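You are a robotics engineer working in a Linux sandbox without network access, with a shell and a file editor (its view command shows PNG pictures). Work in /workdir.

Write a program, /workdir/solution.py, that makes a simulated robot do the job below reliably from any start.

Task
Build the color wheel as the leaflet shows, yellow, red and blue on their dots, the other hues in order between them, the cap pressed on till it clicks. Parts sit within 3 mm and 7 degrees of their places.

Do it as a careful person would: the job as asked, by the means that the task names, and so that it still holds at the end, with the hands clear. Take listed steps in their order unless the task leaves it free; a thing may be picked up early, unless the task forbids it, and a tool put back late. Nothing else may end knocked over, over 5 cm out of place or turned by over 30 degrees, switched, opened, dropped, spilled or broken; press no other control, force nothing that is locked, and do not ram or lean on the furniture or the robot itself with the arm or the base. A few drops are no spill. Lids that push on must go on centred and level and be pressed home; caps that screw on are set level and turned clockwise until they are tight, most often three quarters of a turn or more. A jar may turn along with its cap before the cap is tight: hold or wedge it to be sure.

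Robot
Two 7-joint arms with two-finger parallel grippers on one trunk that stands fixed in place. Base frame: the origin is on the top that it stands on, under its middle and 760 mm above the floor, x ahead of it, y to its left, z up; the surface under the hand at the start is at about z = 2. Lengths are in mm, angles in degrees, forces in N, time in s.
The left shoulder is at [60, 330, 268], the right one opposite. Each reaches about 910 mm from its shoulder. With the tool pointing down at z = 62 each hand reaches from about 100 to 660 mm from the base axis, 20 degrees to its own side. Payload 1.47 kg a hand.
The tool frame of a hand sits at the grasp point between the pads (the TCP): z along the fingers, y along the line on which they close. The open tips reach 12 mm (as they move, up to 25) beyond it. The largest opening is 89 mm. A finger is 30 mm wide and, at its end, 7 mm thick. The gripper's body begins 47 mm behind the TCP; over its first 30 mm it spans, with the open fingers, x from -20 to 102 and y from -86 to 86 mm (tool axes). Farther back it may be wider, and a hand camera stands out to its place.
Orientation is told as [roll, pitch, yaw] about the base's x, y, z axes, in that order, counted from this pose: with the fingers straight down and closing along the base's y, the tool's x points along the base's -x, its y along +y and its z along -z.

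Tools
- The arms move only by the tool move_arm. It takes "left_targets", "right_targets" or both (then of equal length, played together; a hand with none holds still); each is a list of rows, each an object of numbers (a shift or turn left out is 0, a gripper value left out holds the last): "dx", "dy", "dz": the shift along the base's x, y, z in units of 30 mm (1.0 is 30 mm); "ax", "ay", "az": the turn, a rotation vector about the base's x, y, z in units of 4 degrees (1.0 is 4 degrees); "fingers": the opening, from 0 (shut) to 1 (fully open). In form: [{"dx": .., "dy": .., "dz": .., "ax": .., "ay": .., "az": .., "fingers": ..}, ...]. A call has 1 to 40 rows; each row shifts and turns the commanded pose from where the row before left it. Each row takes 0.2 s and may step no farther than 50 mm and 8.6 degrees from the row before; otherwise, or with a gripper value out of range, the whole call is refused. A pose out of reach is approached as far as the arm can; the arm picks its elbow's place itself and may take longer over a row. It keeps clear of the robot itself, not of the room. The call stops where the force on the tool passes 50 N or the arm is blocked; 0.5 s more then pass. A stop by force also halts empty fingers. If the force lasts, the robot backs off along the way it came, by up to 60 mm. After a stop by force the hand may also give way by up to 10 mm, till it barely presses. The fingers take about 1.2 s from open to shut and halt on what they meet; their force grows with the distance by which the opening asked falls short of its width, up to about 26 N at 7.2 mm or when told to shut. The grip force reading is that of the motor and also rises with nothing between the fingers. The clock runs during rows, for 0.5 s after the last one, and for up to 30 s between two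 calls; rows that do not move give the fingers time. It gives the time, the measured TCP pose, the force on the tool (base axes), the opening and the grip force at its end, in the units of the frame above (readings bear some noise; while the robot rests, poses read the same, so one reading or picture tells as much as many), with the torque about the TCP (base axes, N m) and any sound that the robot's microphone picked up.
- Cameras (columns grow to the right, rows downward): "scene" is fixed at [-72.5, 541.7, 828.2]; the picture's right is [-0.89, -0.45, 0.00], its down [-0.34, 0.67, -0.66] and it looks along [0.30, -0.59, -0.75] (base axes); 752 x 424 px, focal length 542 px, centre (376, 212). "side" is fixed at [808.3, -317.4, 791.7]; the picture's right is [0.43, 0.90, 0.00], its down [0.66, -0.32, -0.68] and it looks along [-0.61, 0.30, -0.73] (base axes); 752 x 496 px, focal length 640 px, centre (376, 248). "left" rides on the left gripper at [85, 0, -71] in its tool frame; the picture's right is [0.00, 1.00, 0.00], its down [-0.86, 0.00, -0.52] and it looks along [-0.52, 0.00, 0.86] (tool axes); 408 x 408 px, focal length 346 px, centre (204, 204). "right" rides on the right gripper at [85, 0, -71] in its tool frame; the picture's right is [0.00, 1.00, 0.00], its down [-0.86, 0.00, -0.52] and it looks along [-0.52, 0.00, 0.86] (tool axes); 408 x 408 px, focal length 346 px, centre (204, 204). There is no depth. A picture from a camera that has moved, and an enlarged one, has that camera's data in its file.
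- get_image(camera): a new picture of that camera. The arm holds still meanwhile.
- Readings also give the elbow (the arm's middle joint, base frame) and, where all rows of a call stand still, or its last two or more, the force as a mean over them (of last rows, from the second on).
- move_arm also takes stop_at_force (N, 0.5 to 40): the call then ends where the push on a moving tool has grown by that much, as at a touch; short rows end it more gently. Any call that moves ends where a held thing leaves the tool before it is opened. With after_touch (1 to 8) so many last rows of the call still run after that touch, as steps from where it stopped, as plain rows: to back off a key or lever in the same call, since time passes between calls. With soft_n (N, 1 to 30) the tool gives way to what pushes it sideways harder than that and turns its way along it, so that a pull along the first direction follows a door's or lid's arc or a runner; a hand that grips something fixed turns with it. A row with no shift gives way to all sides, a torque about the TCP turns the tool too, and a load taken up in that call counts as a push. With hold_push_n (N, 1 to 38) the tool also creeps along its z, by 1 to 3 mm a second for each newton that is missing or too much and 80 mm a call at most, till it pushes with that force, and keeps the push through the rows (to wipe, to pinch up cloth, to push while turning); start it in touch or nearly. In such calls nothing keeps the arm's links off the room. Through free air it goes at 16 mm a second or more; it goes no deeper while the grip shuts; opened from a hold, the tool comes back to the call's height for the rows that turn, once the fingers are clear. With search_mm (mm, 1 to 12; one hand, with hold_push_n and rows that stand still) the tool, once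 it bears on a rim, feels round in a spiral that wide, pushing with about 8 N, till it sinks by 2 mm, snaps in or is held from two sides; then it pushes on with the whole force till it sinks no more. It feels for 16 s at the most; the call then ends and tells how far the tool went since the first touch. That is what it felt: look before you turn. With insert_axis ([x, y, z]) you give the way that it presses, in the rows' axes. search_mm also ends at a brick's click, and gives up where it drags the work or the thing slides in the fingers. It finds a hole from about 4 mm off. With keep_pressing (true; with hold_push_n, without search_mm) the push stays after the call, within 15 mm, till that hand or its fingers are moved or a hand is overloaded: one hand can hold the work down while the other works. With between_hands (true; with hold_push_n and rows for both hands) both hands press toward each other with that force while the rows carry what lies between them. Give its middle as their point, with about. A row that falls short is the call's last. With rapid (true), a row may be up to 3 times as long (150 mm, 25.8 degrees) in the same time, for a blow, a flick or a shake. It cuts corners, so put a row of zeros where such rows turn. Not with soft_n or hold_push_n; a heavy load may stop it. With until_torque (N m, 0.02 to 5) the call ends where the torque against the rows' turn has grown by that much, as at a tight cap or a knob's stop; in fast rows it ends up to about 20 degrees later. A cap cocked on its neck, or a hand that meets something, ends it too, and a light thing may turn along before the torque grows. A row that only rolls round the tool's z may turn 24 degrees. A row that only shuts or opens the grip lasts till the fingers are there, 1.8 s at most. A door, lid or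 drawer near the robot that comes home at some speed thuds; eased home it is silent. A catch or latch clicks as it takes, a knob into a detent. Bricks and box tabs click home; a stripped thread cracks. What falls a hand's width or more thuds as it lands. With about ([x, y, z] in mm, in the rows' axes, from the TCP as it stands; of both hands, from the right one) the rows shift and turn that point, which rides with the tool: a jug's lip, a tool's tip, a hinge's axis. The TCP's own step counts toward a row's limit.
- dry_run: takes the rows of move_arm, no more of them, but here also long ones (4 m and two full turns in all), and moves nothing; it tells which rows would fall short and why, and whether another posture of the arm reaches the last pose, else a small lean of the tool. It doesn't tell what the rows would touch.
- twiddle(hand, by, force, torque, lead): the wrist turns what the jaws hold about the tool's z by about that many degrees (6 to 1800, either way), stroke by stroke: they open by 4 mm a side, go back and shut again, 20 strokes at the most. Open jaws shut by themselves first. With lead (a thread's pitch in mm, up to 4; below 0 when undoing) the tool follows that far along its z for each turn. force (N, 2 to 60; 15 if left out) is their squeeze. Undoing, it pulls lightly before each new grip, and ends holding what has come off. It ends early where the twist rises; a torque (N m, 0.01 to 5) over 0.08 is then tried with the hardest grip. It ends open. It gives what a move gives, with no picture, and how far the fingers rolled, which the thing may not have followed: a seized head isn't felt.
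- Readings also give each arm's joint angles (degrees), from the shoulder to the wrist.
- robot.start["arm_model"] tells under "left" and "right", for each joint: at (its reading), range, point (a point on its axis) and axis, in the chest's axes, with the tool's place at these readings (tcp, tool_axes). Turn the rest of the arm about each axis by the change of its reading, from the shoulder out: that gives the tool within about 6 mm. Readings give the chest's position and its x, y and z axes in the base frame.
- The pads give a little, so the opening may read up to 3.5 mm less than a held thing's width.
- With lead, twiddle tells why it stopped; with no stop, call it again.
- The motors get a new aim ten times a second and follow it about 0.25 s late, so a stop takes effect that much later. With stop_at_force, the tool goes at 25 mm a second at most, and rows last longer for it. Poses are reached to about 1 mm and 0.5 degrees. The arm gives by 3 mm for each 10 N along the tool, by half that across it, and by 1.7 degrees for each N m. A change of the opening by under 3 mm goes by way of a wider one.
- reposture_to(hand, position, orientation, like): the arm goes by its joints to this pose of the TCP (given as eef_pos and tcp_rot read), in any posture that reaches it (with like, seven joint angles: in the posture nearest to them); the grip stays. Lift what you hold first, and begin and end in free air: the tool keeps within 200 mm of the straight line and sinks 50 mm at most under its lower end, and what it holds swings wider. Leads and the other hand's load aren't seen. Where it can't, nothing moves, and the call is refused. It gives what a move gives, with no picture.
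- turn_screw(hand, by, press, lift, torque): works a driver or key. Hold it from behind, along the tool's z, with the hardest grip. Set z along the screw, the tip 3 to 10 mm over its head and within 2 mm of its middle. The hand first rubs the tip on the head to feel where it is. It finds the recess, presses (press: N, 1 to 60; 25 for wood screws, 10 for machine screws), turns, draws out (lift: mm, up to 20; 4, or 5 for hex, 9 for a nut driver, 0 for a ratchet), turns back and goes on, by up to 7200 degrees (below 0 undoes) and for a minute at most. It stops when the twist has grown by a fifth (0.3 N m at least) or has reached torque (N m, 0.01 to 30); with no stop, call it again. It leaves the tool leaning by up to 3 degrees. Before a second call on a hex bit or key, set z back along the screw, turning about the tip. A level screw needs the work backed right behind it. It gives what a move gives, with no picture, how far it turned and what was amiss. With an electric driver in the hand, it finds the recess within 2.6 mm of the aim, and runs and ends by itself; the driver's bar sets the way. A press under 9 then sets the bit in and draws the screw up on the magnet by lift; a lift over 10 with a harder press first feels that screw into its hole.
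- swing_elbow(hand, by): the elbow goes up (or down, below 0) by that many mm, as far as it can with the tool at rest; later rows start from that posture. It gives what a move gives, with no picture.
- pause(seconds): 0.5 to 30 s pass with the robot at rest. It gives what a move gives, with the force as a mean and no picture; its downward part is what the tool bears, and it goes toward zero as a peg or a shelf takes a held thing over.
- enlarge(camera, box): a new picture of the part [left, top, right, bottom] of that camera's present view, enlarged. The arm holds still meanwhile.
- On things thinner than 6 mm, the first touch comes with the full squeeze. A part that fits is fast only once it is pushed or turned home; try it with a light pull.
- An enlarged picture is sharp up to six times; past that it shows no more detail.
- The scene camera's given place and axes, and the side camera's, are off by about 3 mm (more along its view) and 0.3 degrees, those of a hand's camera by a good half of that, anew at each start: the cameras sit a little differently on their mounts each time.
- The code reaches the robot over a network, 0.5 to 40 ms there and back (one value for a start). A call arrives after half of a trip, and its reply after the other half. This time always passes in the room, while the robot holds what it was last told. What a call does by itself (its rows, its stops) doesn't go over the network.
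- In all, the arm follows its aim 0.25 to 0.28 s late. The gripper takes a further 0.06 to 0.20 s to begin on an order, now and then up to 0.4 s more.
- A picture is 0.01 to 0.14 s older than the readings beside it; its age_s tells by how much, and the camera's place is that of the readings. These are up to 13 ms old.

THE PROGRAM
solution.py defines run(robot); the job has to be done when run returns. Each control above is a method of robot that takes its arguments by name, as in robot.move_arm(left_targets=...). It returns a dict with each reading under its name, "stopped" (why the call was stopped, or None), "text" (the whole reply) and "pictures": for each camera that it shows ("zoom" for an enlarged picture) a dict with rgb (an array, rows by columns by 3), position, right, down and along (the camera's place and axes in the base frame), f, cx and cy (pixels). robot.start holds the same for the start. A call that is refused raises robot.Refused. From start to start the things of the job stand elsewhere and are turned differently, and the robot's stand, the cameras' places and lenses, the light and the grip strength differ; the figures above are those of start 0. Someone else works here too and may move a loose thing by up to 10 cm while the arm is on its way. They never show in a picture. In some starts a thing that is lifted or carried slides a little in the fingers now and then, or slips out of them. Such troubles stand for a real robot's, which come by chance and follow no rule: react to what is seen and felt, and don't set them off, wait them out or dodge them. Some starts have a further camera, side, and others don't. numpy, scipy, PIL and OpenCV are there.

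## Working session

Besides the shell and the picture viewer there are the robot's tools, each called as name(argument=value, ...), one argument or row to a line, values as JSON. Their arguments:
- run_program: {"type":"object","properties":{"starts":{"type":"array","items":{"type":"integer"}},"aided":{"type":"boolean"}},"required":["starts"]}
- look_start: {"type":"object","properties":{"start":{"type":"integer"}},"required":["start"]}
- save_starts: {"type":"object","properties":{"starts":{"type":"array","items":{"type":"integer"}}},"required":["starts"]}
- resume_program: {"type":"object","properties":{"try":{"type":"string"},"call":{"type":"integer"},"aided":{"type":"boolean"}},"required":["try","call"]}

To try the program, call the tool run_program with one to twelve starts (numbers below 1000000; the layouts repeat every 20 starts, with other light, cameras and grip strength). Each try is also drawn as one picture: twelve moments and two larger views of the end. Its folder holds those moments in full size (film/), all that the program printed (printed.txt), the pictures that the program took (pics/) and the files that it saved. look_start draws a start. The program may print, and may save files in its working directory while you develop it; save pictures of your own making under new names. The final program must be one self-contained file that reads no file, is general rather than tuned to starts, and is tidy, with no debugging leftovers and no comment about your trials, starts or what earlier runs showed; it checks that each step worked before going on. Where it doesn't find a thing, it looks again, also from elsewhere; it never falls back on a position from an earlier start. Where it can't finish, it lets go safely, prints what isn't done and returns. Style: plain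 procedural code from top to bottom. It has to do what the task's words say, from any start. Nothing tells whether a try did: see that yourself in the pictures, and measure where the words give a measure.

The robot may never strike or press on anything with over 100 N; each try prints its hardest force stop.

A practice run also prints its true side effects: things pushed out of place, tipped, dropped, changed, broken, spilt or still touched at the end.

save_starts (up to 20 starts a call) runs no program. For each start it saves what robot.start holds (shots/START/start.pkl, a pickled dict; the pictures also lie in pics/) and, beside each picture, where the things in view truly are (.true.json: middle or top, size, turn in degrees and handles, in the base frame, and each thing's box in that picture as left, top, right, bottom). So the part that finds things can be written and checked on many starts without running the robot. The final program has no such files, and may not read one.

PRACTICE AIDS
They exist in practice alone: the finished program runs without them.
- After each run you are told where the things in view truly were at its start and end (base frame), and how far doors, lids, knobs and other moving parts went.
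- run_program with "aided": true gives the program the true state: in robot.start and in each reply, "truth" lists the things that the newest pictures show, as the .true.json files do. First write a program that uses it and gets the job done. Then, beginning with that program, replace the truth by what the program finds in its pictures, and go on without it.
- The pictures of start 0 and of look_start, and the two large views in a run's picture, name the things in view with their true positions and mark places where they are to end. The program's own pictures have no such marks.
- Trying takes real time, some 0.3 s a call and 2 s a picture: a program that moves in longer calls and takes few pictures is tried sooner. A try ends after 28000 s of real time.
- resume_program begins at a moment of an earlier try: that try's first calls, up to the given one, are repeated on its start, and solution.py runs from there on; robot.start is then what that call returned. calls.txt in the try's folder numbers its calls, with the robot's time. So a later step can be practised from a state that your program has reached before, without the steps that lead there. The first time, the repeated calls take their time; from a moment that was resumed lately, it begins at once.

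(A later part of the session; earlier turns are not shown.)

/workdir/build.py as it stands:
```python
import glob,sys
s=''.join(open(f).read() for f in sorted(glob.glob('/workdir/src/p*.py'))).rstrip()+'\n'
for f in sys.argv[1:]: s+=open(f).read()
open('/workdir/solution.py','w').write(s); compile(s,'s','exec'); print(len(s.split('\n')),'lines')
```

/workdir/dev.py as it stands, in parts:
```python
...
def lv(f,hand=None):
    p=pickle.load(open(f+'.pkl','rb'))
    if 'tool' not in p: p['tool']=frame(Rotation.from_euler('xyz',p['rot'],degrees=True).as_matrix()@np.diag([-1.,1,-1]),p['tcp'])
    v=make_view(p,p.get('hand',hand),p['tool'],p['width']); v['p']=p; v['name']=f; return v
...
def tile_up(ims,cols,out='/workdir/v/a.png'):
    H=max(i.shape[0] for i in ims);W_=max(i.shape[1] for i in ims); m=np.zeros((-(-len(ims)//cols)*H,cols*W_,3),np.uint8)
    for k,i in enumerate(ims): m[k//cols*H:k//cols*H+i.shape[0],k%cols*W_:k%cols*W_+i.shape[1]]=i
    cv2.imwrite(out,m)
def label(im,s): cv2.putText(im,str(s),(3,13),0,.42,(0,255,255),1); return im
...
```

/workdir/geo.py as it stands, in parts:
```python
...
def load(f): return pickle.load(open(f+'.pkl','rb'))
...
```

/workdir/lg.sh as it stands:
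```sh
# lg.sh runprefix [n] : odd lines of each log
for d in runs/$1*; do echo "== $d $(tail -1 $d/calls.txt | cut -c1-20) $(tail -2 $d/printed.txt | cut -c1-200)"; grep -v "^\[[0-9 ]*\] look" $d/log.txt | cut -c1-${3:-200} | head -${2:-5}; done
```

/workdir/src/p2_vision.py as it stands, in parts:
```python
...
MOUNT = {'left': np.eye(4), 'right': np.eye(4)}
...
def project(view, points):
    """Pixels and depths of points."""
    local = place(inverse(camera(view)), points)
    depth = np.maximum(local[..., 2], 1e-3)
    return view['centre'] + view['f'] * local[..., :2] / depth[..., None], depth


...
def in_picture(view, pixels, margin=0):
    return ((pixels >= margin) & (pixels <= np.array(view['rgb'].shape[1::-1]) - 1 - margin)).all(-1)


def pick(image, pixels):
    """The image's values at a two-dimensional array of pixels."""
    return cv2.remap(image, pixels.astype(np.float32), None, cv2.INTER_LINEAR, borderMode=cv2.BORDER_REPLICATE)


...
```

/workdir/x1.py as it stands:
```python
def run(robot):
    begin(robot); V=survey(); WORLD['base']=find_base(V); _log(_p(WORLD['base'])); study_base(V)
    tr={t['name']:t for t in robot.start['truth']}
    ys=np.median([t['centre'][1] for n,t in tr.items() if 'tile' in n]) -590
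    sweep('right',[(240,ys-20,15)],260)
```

run_program(
  starts=[14,17,19,2,15,7,12],
  aided=true,
)

```text
start 14: the program ran to its end; ended at 119 s after 45 calls; force stops 0; side effects: none; picture: runs/012_start14/film.png
truly, at the start (base frame, mm): color wheel base middle [220.0, -60.0, 34.0], turned 70.0 degrees; yellow tile middle [267.0, 165.0, 23.0], turned -90.0 degrees; amber tile middle [325.0, 110.0, 21.0], turned -98.0 degrees; orange tile middle [209.0, 220.0, 23.0], turned 90.0 degrees; vermilion tile middle [325.0, 275.0, 21.0], turned -80.0 degrees; red tile middle [209.0, 110.0, 23.0], turned -105.0 degrees; magenta tile middle [325.0, 220.0, 21.0], turned -105.0 degrees; violet tile middle [162.0, 280.0, 18.0], turned 104.0 degrees; indigo tile middle [267.0, 220.0, 21.0], turned -98.0 degrees; blue tile middle [325.0, 165.0, 23.0], turned 80.0 degrees; teal tile middle [209.0, 165.0, 21.0], turned -80.0 degrees; green tile middle [267.0, 110.0, 23.0], turned 90.0 degrees; lime tile middle [267.0, 316.0, 17.0], turned 118.0 degrees; yellow center piece middle [262.0, -274.0, 23.0], turned 92.0 degrees; red center piece middle [328.0, -240.0, 20.0], turned -92.0 degrees; blue center piece middle [169.0, -304.0, 21.0], turned 140.0 degrees
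truly, at the end (base frame, mm): color wheel base middle [220.0, -60.0, 34.0], turned 70.0 degrees; yellow tile middle [267.0, 165.0, 23.0], turned -90.0 degrees; amber tile middle [325.0, 110.0, 21.0], turned -98.0 degrees; orange tile middle [209.0, 220.0, 23.0], turned 90.0 degrees; vermilion tile middle [325.0, 275.0, 21.0], turned -80.0 degrees; red tile middle [209.0, 110.0, 23.0], turned -105.0 degrees; magenta tile middle [325.0, 220.0, 21.0], turned -105.0 degrees; violet tile middle [162.0, 280.0, 18.0], turned 104.0 degrees; indigo tile middle [267.0, 220.0, 21.0], turned -98.0 degrees; blue tile middle [325.0, 165.0, 23.0], turned 80.0 degrees; teal tile middle [209.0, 165.0, 21.0], turned -80.0 degrees; green tile middle [267.0, 110.0, 23.0], turned 90.0 degrees; lime tile middle [267.0, 316.0, 17.0], turned 118.0 degrees; yellow center piece middle [262.0, -274.0, 23.0], turned 92.0 degrees; red center piece middle [328.0, -240.0, 20.0], turned -92.0 degrees; blue center piece middle [169.0, -304.0, 21.0], turned 140.0 degrees

start 17: the program ran to its end; ended at 113 s after 45 calls; force stops 0; side effects: none; picture: runs/012_start17/film.png
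truly, at the start (base frame, mm): color wheel base middle [268.0, -194.0, 35.0], turned -89.0 degrees; yellow tile middle [267.0, 65.0, 23.0], turned -90.0 degrees; amber tile middle [363.0, -31.0, 18.0], turned -107.0 degrees; orange tile middle [209.0, 120.0, 23.0], turned 90.0 degrees; vermilion tile middle [331.0, 192.0, 21.0], turned -96.0 degrees; red tile middle [185.0, -35.0, 17.0], turned -81.0 degrees; magenta tile middle [342.0, 125.0, 21.0], turned 96.0 degrees; violet tile middle [162.0, 182.0, 18.0], turned 75.0 degrees; indigo tile middle [267.0, 120.0, 21.0], turned -98.0 degrees; blue tile middle [325.0, 65.0, 23.0], turned 80.0 degrees; teal tile middle [208.0, 23.0, 21.0], turned -9.0 degrees; green tile middle [290.0, -28.0, 20.0], turned 33.0 degrees; lime tile middle [267.0, 175.0, 21.0], turned 80.0 degrees; yellow center piece middle [268.0, -346.0, 20.0], turned -88.0 degrees; red center piece middle [316.0, -435.0, 23.0], turned 179.0 degrees; blue center piece middle [207.0, -413.0, 23.0], turned -90.0 degrees
truly, at the end (base frame, mm): color wheel base middle [268.0, -194.0, 35.0], turned -89.0 degrees; yellow tile middle [267.0, 65.0, 23.0], turned -90.0 degrees; amber tile middle [363.0, -31.0, 18.0], turned -107.0 degrees; orange tile middle [209.0, 120.0, 23.0], turned 90.0 degrees; vermilion tile middle [331.0, 192.0, 21.0], turned -96.0 degrees; red tile middle [185.0, -35.0, 17.0], turned -81.0 degrees; magenta tile middle [342.0, 125.0, 21.0], turned 96.0 degrees; violet tile middle [162.0, 182.0, 18.0], turned 75.0 degrees; indigo tile middle [267.0, 120.0, 21.0], turned -98.0 degrees; blue tile middle [325.0, 65.0, 23.0], turned 80.0 degrees; teal tile middle [208.0, 23.0, 21.0], turned -9.0 degrees; green tile middle [290.0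, -28.0, 20.0], turned 33.0 degrees; lime tile middle [267.0, 175.0, 21.0], turned 80.0 degrees; yellow center piece middle [268.0, -346.0, 20.0], turned -88.0 degrees; red center piece middle [316.0, -435.0, 23.0], turned 179.0 degrees; blue center piece middle [207.0, -413.0, 23.0], turned -90.0 degrees

start 19: the program ran to its end; ended at 123 s after 46 calls; force stops 0; side effects: none; picture: runs/012_start19/film.png
truly, at the start (base frame, mm): color wheel base middle [234.0, -73.0, 34.0], turned 87.0 degrees; yellow tile middle [267.0, 165.0, 23.0], turned -90.0 degrees; amber tile middle [328.0, 94.0, 21.0], turned 87.0 degrees; orange tile middle [165.0, 211.0, 18.0], turned -112.0 degrees; vermilion tile middle [325.0, 275.0, 21.0], turned -80.0 degrees; red tile middle [204.0, 90.0, 23.0], turned 0.0 degrees; magenta tile middle [325.0, 220.0, 21.0], turned -105.0 degrees; violet tile middle [206.0, 293.0, 23.0], turned 26.0 degrees; indigo tile middle [267.0, 220.0, 21.0], turned -98.0 degrees; blue tile middle [325.0, 165.0, 23.0], turned 80.0 degrees; teal tile middle [217.0, 143.0, 21.0], turned 175.0 degrees; green tile middle [267.0, 110.0, 23.0], turned 90.0 degrees; lime tile middle [267.0, 275.0, 21.0], turned 80.0 degrees; yellow center piece middle [268.0, -309.0, 23.0], turned -90.0 degrees; red center piece middle [326.0, -309.0, 23.0], turned -90.0 degrees; blue center piece middle [210.0, -309.0, 23.0], turned -90.0 degrees
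truly, at the end (base frame, mm): color wheel base middle [234.0, -73.0, 34.0], turned 87.0 degrees; yellow tile middle [267.0, 165.0, 23.0], turned -90.0 degrees; amber tile middle [328.0, 94.0, 21.0], turned 87.0 degrees; orange tile middle [165.0, 211.0, 18.0], turned -112.0 degrees; vermilion tile middle [325.0, 275.0, 21.0], turned -80.0 degrees; red tile middle [204.0, 90.0, 23.0], turned 0.0 degrees; magenta tile middle [325.0, 220.0, 21.0], turned -105.0 degrees; violet tile middle [206.0, 293.0, 23.0], turned 26.0 degrees; indigo tile middle [267.0, 220.0, 21.0], turned -98.0 degrees; blue tile middle [325.0, 165.0, 23.0], turned 80.0 degrees; teal tile middle [217.0, 143.0, 21.0], turned 175.0 degrees; green tile middle [267.0, 110.0, 23.0], turned 90.0 degrees; lime tile middle [267.0, 275.0, 21.0], turned 80.0 degrees; yellow center piece middle [268.0, -309.0, 23.0], turned -90.0 degrees; red center piece middle [326.0, -309.0, 23.0], turned -90.0 degrees; blue center piece middle [210.0, -309.0, 23.0], turned -90.0 degrees

start 2: the program ran to its end; ended at 107 s after 45 calls; force stops 0; side effects: none; picture: runs/012_start2/film.png
truly, at the start (base frame, mm): color wheel base middle [225.0, 35.0, 34.0], turned 179.0 degrees; yellow tile middle [267.0, 265.0, 23.0], turned -90.0 degrees; amber tile middle [356.0, 171.0, 18.0], turned 0.0 degrees; orange tile middle [209.0, 320.0, 23.0], turned 90.0 degrees; vermilion tile middle [325.0, 375.0, 21.0], turned -80.0 degrees; red tile middle [209.0, 210.0, 23.0], turned -105.0 degrees; magenta tile middle [325.0, 320.0, 21.0], turned -105.0 degrees; violet tile middle [209.0, 375.0, 23.0], turned -90.0 degrees; indigo tile middle [267.0, 320.0, 21.0], turned -98.0 degrees;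 blue tile middle [325.0, 265.0, 23.0], turned 80.0 degrees; teal tile middle [209.0, 265.0, 21.0], turned -80.0 degrees; green tile middle [267.0, 210.0, 23.0], turned 90.0 degrees; lime tile middle [267.0, 375.0, 21.0], turned 80.0 degrees; yellow center piece middle [266.0, -147.0, 21.0], turned -91.0 degrees; red center piece middle [315.0, -255.0, 23.0], turned 8.0 degrees; blue center piece middle [181.0, -161.0, 23.0], turned 57.0 degrees
truly, at the end (base frame, mm): color wheel base middle [225.0, 35.0, 34.0], turned 179.0 degrees; yellow tile middle [267.0, 265.0, 23.0], turned -90.0 degrees; amber tile middle [356.0, 171.0, 18.0], turned 0.0 degrees; orange tile middle [209.0, 320.0, 23.0], turned 90.0 degrees; vermilion tile middle [325.0, 375.0, 21.0], turned -80.0 degrees; red tile middle [209.0, 210.0, 23.0], turned -105.0 degrees; magenta tile middle [325.0, 320.0, 21.0], turned -105.0 degrees; violet tile middle [209.0, 375.0, 23.0], turned -90.0 degrees; indigo tile middle [267.0, 320.0, 21.0], turned -98.0 degrees; blue tile middle [325.0, 265.0, 23.0], turned 80.0 degrees; teal tile middle [209.0, 265.0, 21.0], turned -80.0 degrees; green tile middle [267.0, 210.0, 23.0], turned 90.0 degrees; lime tile middle [267.0, 375.0, 21.0], turned 80.0 degrees; yellow center piece middle [266.0, -147.0, 21.0], turned -91.0 degrees; red center piece middle [315.0, -255.0, 23.0], turned 8.0 degrees; blue center piece middle [181.0, -161.0, 23.0], turned 57.0 degrees

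start 15: the program ran to its end; ended at 98 s after 45 calls; force stops 0; side effects: none; picture: runs/012_start15/film.png
truly, at the start (base frame, mm): color wheel base middle [267.0, 60.0, 35.0], turned -90.0 degrees; yellow tile middle [267.0, 315.0, 23.0], turned -90.0 degrees; amber tile middle [339.0, 251.0, 21.0], turned 119.0 degrees; orange tile middle [209.0, 370.0, 23.0], turned 90.0 degrees; vermilion tile middle [325.0, 425.0, 21.0], turned -80.0 degrees; red tile middle [183.0, 219.0, 19.0], turned -53.0 degrees; magenta tile middle [325.0, 370.0, 21.0], turned -105.0 degrees; violet tile middle [189.0, 438.0, 23.0], turned -42.0 degrees; indigo tile middle [267.0, 370.0, 21.0], turned -98.0 degrees; blue tile middle [325.0, 315.0, 23.0], turned 80.0 degrees; teal tile middle [209.0, 315.0, 21.0], turned -80.0 degrees; green tile middle [267.0, 260.0, 23.0], turned 90.0 degrees; lime tile middle [259.0, 461.0, 19.0], turned 39.0 degrees; yellow center piece middle [265.0, -163.0, 23.0], turned -90.0 degrees; red center piece middle [303.0, -80.0, 15.0], turned 17.0 degrees; blue center piece middle [207.0, -163.0, 23.0], turned -90.0 degrees
truly, at the end (base frame, mm): color wheel base middle [267.0, 60.0, 35.0], turned -90.0 degrees; yellow tile middle [267.0, 315.0, 23.0], turned -90.0 degrees; amber tile middle [339.0, 251.0, 21.0], turned 119.0 degrees; orange tile middle [209.0, 370.0, 23.0], turned 90.0 degrees; vermilion tile middle [325.0, 425.0, 21.0], turned -80.0 degrees; red tile middle [183.0, 219.0, 19.0], turned -53.0 degrees; magenta tile middle [325.0, 370.0, 21.0], turned -105.0 degrees; violet tile middle [189.0, 438.0, 23.0], turned -42.0 degrees; indigo tile middle [267.0, 370.0, 21.0], turned -98.0 degrees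; blue tile middle [325.0, 315.0, 23.0], turned 80.0 degrees; teal tile middle [209.0, 315.0, 21.0], turned -80.0 degrees; green tile middle [267.0, 260.0, 23.0], turned 90.0 degrees; lime tile middle [259.0, 461.0, 19.0], turned 39.0 degrees; yellow center piece middle [265.0, -163.0, 23.0], turned -90.0 degrees; red center piece middle [303.0, -80.0, 15.0], turned 17.0 degrees; blue center piece middle [207.0, -163.0, 23.0], turned -90.0 degrees

start 7: the program ran to its end; ended at 98 s after 45 calls; force stops 0; side effects: none; picture: runs/012_start7/film.png
truly, at the start (base frame, mm): color wheel base middle [243.0, -23.0, 35.0], turned -80.0 degrees; yellow tile middle [267.0, 265.0, 23.0], turned -90.0 degrees; amber tile middle [325.0, 210.0, 21.0], turned -98.0 degrees; orange tile middle [165.0, 330.0, 18.0], turned -89.0 degrees; vermilion tile middle [325.0, 375.0, 21.0], turned -80.0 degrees; red tile middle [167.0, 190.0, 19.0], turned -71.0 degrees; magenta tile middle [325.0, 320.0, 21.0], turned -105.0 degrees; violet tile middle [200.0, 397.0, 23.0], turned -6.0 degrees; indigo tile middle [267.0, 320.0, 21.0], turned -98.0 degrees; blue tile middle [325.0, 265.0, 23.0], turned 80.0 degrees; teal tile middle [209.0, 265.0, 21.0], turned -80.0 degrees; green tile middle [267.0, 210.0, 23.0], turned 90.0 degrees; lime tile middle [267.0, 375.0, 21.0], turned 80.0 degrees; yellow center piece middle [265.0, -213.0, 23.0], turned -90.0 degrees; red center piece middle [323.0, -213.0, 23.0], turned -90.0 degrees; blue center piece middle [182.0, -207.0, 23.0], turned 108.0 degrees
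truly, at the end (base frame, mm): color wheel base middle [243.0, -23.0, 35.0], turned -80.0 degrees; yellow tile middle [267.0, 265.0, 23.0], turned -90.0 degrees; amber tile middle [325.0, 210.0, 21.0], turned -98.0 degrees; orange tile middle [165.0, 330.0, 18.0], turned -89.0 degrees; vermilion tile middle [325.0, 375.0, 21.0], turned -80.0 degrees; red tile middle [167.0, 190.0, 19.0], turned -71.0 degrees; magenta tile middle [325.0, 320.0, 21.0], turned -105.0 degrees; violet tile middle [200.0, 397.0, 23.0], turned -6.0 degrees; indigo tile middle [267.0, 320.0, 21.0], turned -98.0 degrees; blue tile middle [325.0, 265.0, 23.0], turned 80.0 degrees; teal tile middle [209.0, 265.0, 21.0], turned -80.0 degrees; green tile middle [267.0, 210.0, 23.0], turned 90.0 degrees; lime tile middle [267.0, 375.0, 21.0], turned 80.0 degrees; yellow center piece middle [265.0, -213.0, 23.0], turned -90.0 degrees; red center piece middle [323.0, -213.0, 23.0], turned -90.0 degrees; blue center piece middle [182.0, -207.0, 23.0], turned 108.0 degrees

start 12: the program ran to its end; ended at 106 s after 45 calls; force stops 0; side effects: none; picture: runs/012_start12/film.png
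truly, at the start (base frame, mm): color wheel base middle [267.0, 2.0, 35.0], turned -90.0 degrees; yellow tile middle [267.0, 265.0, 23.0], turned -90.0 degrees; amber tile middle [325.0, 210.0, 21.0], turned -98.0 degrees; orange tile middle [209.0, 320.0, 23.0], turned 90.0 degrees; vermilion tile middle [325.0, 375.0, 21.0], turned -80.0 degrees; red tile middle [209.0, 210.0, 23.0], turned -105.0 degrees; magenta tile middle [325.0, 320.0, 21.0], turned -105.0 degrees; violet tile middle [165.0, 377.0, 18.0], turned -174.0 degrees; indigo tile middle [267.0, 320.0, 21.0], turned -98.0 degrees; blue tile middle [325.0, 265.0, 23.0], turned 80.0 degrees; teal tile middle [209.0, 265.0, 21.0], turned -80.0 degrees; green tile middle [267.0, 210.0, 23.0], turned 90.0 degrees; lime tile middle [267.0, 375.0, 21.0], turned 80.0 degrees; yellow center piece middle [265.0, -213.0, 23.0], turned -90.0 degrees; red center piece middle [325.0, -148.0, 21.0], turned -79.0 degrees; blue center piece middle [207.0, -213.0, 23.0], turned -90.0 degrees
truly, at the end (base frame, mm): color wheel base middle [267.0, 2.0, 35.0], turned -90.0 degrees; yellow tile middle [267.0, 265.0, 23.0], turned -90.0 degrees; amber tile middle [325.0, 210.0, 21.0], turned -98.0 degrees; orange tile middle [209.0, 320.0, 23.0], turned 90.0 degrees; vermilion tile middle [325.0, 375.0, 21.0], turned -80.0 degrees; red tile middle [209.0, 210.0, 23.0], turned -105.0 degrees; magenta tile middle [325.0, 320.0, 21.0], turned -105.0 degrees; violet tile middle [165.0, 377.0, 18.0], turned -174.0 degrees; indigo tile middle [267.0, 320.0, 21.0], turned -98.0 degrees; blue tile middle [325.0, 265.0, 23.0], turned 80.0 degrees; teal tile middle [209.0, 265.0, 21.0], turned -80.0 degrees; green tile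 middle [267.0, 210.0, 23.0], turned 90.0 degrees; lime tile middle [267.0, 375.0, 21.0], turned 80.0 degrees; yellow center piece middle [265.0, -213.0, 23.0], turned -90.0 degrees; red center piece middle [325.0, -148.0, 21.0], turned -79.0 degrees; blue center piece middle [207.0, -213.0, 23.0], turned -90.0 degrees
```

```bash
cd /workdir; sh lg.sh 012 4
```

```text
== runs/012_start12 45 106.4 s get_image 
[28 66] [266.8   2.    2.6] y-0.4 t0.5
[29 69] travel left True to [255.2  -9.7 140.5] y45.0 t158.8 at [255.2  -9.7 140.1] y45.3 t158.6 q [-11.  -7.  80. 134. -15.  57. 123.] want [ 70.  -1.   0. 134. -23.  59. 129.] 
[41 97] calibrate [266.9   1.2   2.5] y-0.2 t0.1 share 0.82 L [-0.4 -1.  -2.9 -0.1 -0.  -0.1] R [-2.   0.3  0.8 -0.   0.1  0.2] 
== runs/012_start14 45 118.5 s get_image 
[28 68] [219.8 -60.5  -1.8] y159.3 t1.1
[41 105] calibrate [220.4 -60.4   0.4] y159.5 t1.1 share 0.79 L [ 0.8  0.1 -1.5  0.1 -0.   0.4] R [-0.9  0.4 -2.4 -0.3  0.1  0.1] 
== runs/012_start15 45 98.2 s get_image 
[28 56] [270.2  61.7  -1.6] y-0.0 t2.1
[41 88] calibrate [268.1  61.    1.5] y-0.1 t0.3 share 0.78 L [ 0.9 -1.8 -0.1  0.   0.   0. ] R [-1.4 -0.2 -2.4 -0.2  0.2  0.1] 
== runs/012_start17 45 113.3 s get_image 
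[28 70] [ 268.1 -193.5    3. ] y1.2 t1.1
[28 70] travel left False to [ 284.5 -193.1  140.9] y180.0 t158.8 at [144.1 100.8 272.6] y164.8 t179.6 q [  40.  -52.   20.  147.   16.   83. -144.] want [  60.   32.    0.   87.   19.   73. -128.] 
[28 70] travel left False to [ 284.  -188.9  140.9] y-165.0 t158.8 at [144.1 100.8 272.6] y164.8 t179.6 q [  40.  -52.   20.  147.   16.   83. -144.] want [  59.   27.    0.   96.   23.   65. -117.] 
[41 99] calibrate [ 268.4 -193.9    2.5] y0.9 t0.2 share 0.89 L [-1.2  0.3  0.2 -0.   0.   0. ] R [ 1.  -1.3 -0.1 -0.1  0.1 -0.1] 
== runs/012_start19 46 123.4 s get_image 
[28 75] [233.6 -73.7   0.3] y176.9 t1.2
[36 100] travel right True to [221.6 -62.3 138.2] y-45.0 t158.8 at [223.  -59.2 137.6] y-45.0 t158.5 q [  7. -33.  63. 149.  11.  56. 102.] want [ 71. -16.   0. 149. -22.  58. 130.] 
[41 109] calibrate [234.2 -73.3   1.7] y177.1 t1.2 share 0.80 L [ 0.4  0.1 -1.7 -0.  -0.  -0.2] R [-0.8 -0.2 -2.8  0.  -0.  -0.3] 
== runs/012_start2 45 107.2 s get_image 
[28 63] [225.7  36.2   0.1] y-91.1 t1.6
[41 96] calibrate [226.5  35.9   0.5] y-91.2 t1.3 share 0.81 L [ 0.1  0.9  2.1 -0.1  0.   0.1] R [-1.9  0.   0.7 -0.1  0.1  0.1] 
== runs/012_start7 45 98.0 s get_image 
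[28 56] [243.8 -22.4   2.3] y9.8 t1.9
[41 86] calibrate [243.6 -22.4   2.3] y10.2 t0.1 share 0.78 L [ 2.3  0.3  1.3 -0.  -0.  -0.1] R [-0.7  0.9  0.7 -0.1 -0.   0.1] 
```

```bash
cd /workdir
cat >> dev.py <<'E'
def lrun(d,ids=None):
    fs=sorted(glob.glob(d+'/v[0-9]*.pkl')); last=pickle.load(open(fs[-1],'rb')); MOUNT.update(last['mount'])
    return [lv(f[:-4]) for f in fs if ids is None or int(f[-7:-4]) in ids]
E
cat > t10.py <<'E'
from dev import *
ims=[]
for s in (14,17,19,2,15,7,12):
    V=lrun('runs/012_start%d'%s)[:12]
    grid=np.stack(np.meshgrid(np.arange(470,70,-2.),np.arange(700,-700,-2.),10,indexing='ij'),-1)[:,:,0]
    st=[];rough=[]
    for v in V:
        px=project(v,grid)[0]; seen=in_picture(v,px,2)&(pick(v['clear'],px)>.9); c=pick(v['rgb'],px); c[~seen]=np.nan; st.append(c)
        L=np.log(v['rgb']+.05); r=np.abs(L-cv2.GaussianBlur(L,(0,0),2.5)).mean(2); r=pick(cv2.GaussianBlur(r,(0,0),2),px); r[~seen]=np.nan; rough.append(r)
    import warnings; warnings.simplefilter('ignore')
    m=np.nan_to_num(np.nanmedian(st,0)); r=np.nan_to_num(np.nanmin(rough,0),nan=1)
    ch=m/(m.sum(2,keepdims=True)+1e-6)
    ims+=[label(np.ascontiguousarray((255*np.clip(m,0,1)**.7).astype(np.uint8)[:,:,::-1]),s),cv2.cvtColor(np.clip(r*255/.02,0,255).astype(np.uint8),cv2.COLOR_GRAY2BGR)]
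tile_up(ims,2)
E
python t10.py
```

```text
(no output)
```

View /workdir/v/a.png

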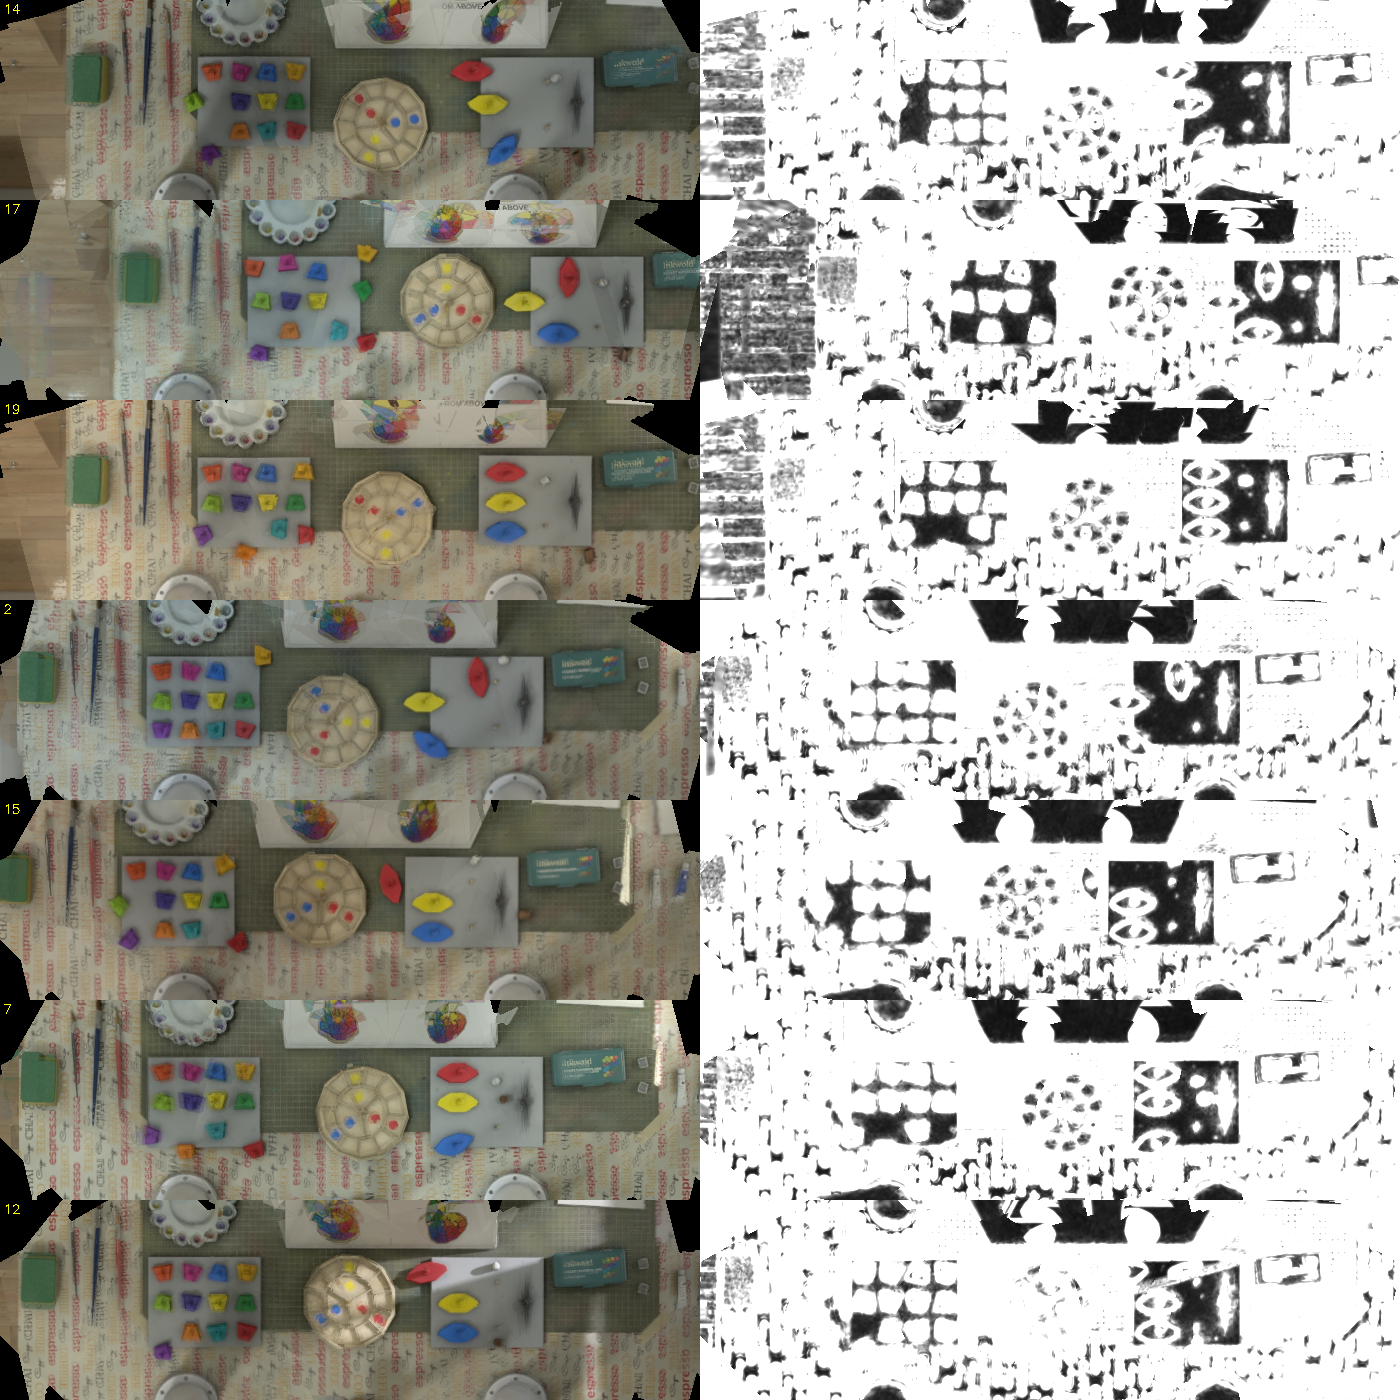

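```bash
cd /workdir && ls && wc -l src/*.py && cat src/p0_head.py src/p1_shapes.py
```

```text
build.py
calshape.py
dbg.py
dev.py
geo.py
kin.py
lg.sh
lib0.py
lib1.py
mont.py
mont2.py
pics
runs
shots
solution.py
src
start0
t1.py
t10.py
t2.py
t3.py
t4.py
t5.py
t6.py
t7.py
t8.py
t9.py
v
x1.py
   55 src/p0_head.py
  109 src/p1_shapes.py
  185 src/p2_vision.py
  160 src/p3_find.py
  280 src/p4_arm.py
   44 src/p5_job.py
  833 total
"""Builds the color wheel: center pieces, twelve tiles, collar, pointer and cap.

Every part is located by fitting its shape to hand-camera pictures, measured again in the fingers over its
place, lowered by touch and checked once it is let go. Lengths are in mm, angles in degrees, forces in N.
"""
import itertools

import cv2
import numpy as np
from scipy.spatial import ConvexHull
from scipy.spatial.transform import Rotation


# ---------------------------------------------------------------- frames

def frame(axes=np.eye(3), origin=(0, 0, 0)):
    pose = np.eye(4)
    pose[:3, :3], pose[:3, 3] = axes, origin
    return pose


def shift(x=0, y=0, z=0):
    return frame(origin=(x, y, z))


def turn(x=0, y=0, z=0):
    return frame(Rotation.from_rotvec([x, y, z], degrees=True).as_matrix())


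def inverse(pose):
    return np.linalg.inv(pose)


def place(pose, points):
    """Points given in a frame (or in a stack of frames), as seen from outside it."""
    return np.asarray(points, float) @ np.swapaxes(pose[..., :3, :3], -1, -2) + pose[..., None, :3, 3]


def twist(pose):
    """The shift and the rotation vector of a pose."""
    return np.r_[pose[:3, 3], Rotation.from_matrix(pose[:3, :3]).as_rotvec(degrees=True)]


def untwist(six):
    return shift(*six[:3]) @ turn(*six[3:])


def tilt(pose):
    return np.degrees(np.arccos(np.clip(pose[..., 2, 2], -1, 1)))


def unit(vectors):
    return vectors / (np.linalg.norm(vectors, axis=-1, keepdims=True) + 1e-12)


# ---------------------------------------------------------------- shapes of the kit

def circle(radius, sides=24, phase=0.0):
    angle = np.radians(phase + np.arange(sides) * 360 / sides)
    return radius * np.c_[np.cos(angle), np.sin(angle)]


def mirrored(half):
    """A counterclockwise outline from its half at positive y."""
    return np.array(half + [(x, -y) for x, y in half[::-1] if y], float)


def solid(outline, *levels):
    """The corners of a convex solid: an outline at several heights, each drawn in by some mm."""
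    side = unit(np.roll(outline, -1, 0) - outline)
    inward = np.c_[-side[:, 1], side[:, 0]]
    before = np.roll(inward, 1, 0)
    mitre = (inward + before) / (1 + (inward * before).sum(1, keepdims=True))
    return np.concatenate([np.c_[outline + inset * mitre, np.full(len(outline), z)] for z, inset in levels])


def box(xs, ys, zs):
    return np.array(list(itertools.product(xs, ys, zs)), float)


def faces(corners):
    return np.unique(ConvexHull(corners).equations.round(4), axis=0)


def edge_samples(start, end, normal_a, normal_b, spacing):
    """Rows of: point, piece of edge, and the normals of the two faces that meet there."""
    count = max(1, round(np.linalg.norm(end - start) / spacing))
    piece = (end - start) / count
    return [np.r_[start + (i + .5) * piece, piece, normal_a, normal_b] for i in range(count)]


def shape(solids, marks=(), spacing=2.0):
    """A thing made of convex solids; marks are further edges on it: (outline, height, +1 facing up or -1 down)."""
    rows, sharp = [], []
    for corners in solids:
        hull = ConvexHull(corners)
        for i, j in zip(np.repeat(np.arange(len(hull.simplices)), 3), hull.neighbors.ravel()):
            a, b = hull.equations[i, :3], hull.equations[j, :3]
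            if i < j and a @ b < .9995:
                start, end = corners[np.intersect1d(hull.simplices[i], hull.simplices[j])]
                samples = edge_samples(start, end, a, b, spacing)
                rows += samples
                sharp += [a @ b < .5] * len(samples)
    for outline, z, facing in marks:
        rim = np.c_[outline, np.full(len(outline), z)]
        for start, end in zip(rim, np.roll(rim, 1, 0)):
            samples = edge_samples(start, end, (0, 0, facing), (0, 0, facing), spacing)
            rows += samples
            sharp += [True] * len(samples)
    corners = np.concatenate(solids)
    return {'edges': np.array(rows).reshape(-1, 4, 3), 'sharp': np.array(sharp), 'solids': solids,
            'faces': [faces(s) for s in solids], 'corners': corners[ConvexHull(corners).vertices]}


def plate(half):
    return solid(mirrored(half), (0, 1), (1, 0), (8.2, 0), (8.9, .7))


# A part's frame: z up from its bottom, through its knob or hole; x outward once it is in the wheel.
FLOOR, RIM, PIN_TOP, INNER, OUTER = 18.0, 23.1, 66.0, 30.1, 67.2
RIM_OUTLINE = circle(89.8 / np.cos(np.radians(15)), 12, 15)
ROUND_KNOB = solid(circle(6.1), (8, 0), (24.3, 0), (25, .7))
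SQUARE_KNOB = solid(mirrored([(5.75, 5.75), (-5.75, 5.75)]), (8, 0), (21.6, 0), (22.3, .7))
TILE = plate([(14.95, 20.1), (-14.95, 12.1)])
BLADE = mirrored([(61, .1), (8, 6.15)])
SHAPES = {
    'center': shape([plate([(18.5, 13.0), (5.4, 35.7), (-4.4, 41.2), (-18.95, 16.05)]), ROUND_KNOB]),
    'round tile': shape([TILE, ROUND_KNOB]),
    'square tile': shape([TILE, SQUARE_KNOB]),
    'collar': shape([solid(circle(8.45), (.4, 0), (23.6, 0))], [(circle(4.4), 23.7, 1), (circle(4.4), .3, -1)]),
    'pointer': shape([solid(circle(10.8), (.2, 0), (10.8, 0))] + [solid(s * BLADE, (4.3, 0), (6.7, 0)) for s in (1, -1)]),
    'cap': shape([solid(circle(8), (0, 0), (12.1, 0), (15.1, 1.4))], [(circle(6.6), 15.1, 1), (circle(4.2), -.01, -1)]),
}
BASE = shape([solid(circle(3.85), (RIM, 0), (PIN_TOP - 2, 0), (PIN_TOP, 2))],
             [(RIM_OUTLINE, RIM, 1), (circle(9.5), RIM - .2, 1)]
             + [(circle(9.4, 16) + r * way, FLOOR + .2, 1) for way in circle(1, 3) for r in (INNER, OUTER)], 3.5)

# Clockwise round the wheel from the yellow dot: hue, its spread, least and most saturation.
PAINTS = {'yellow': (54, 9, .5, 2), 'amber': (39, 7.5, .58, 2), 'orange': (22, 6, .58, 2),
          'vermilion': (11.5, 5, .55, 2), 'red': (359, 7, .48, 2), 'magenta': (329, 15, .4, 2),
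          'violet': (277, 16, .3, 2), 'indigo': (246, 13, .3, 2), 'blue': (221, 12, .42, 2),
          'teal': (183, 18, .36, 2), 'green': (129, 22, .36, 2), 'lime': (85, 16, .48, 2)}


def new_part(name, kind, paint, home):
    return {'name': name, 'kind': kind, 'shape': SHAPES[kind], 'paint': paint, 'home': home, 'pose': None,
            'views': [], 'done': False}


def kit():
    """The parts in the leaflet's order, each with its place in the base's frame."""
    def pocket(hue, radius):
        return turn(z=-30 * list(PAINTS).index(hue)) @ shift(radius, 0, FLOOR)

    primaries, secondaries = ['blue', 'red', 'yellow'], ['green', 'violet', 'orange']
    tertiaries = ['lime', 'teal', 'indigo', 'magenta', 'vermilion', 'amber']
    return ([new_part(hue + ' center piece', 'center', PAINTS[hue], pocket(hue, INNER)) for hue in primaries]
            + [new_part(hue + ' tile', 'round tile', PAINTS[hue], pocket(hue, OUTER)) for hue in primaries + secondaries]
            + [new_part(hue + ' tile', 'square tile', PAINTS[hue], pocket(hue, OUTER)) for hue in tertiaries]
            + [new_part('collar', 'collar', (21, 11, .27, .72), shift(z=RIM)),
               new_part('pointer', 'pointer', None, shift(z=RIM + 24)),
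               new_part('cap', 'cap', None, shift(z=RIM + 35))])
```

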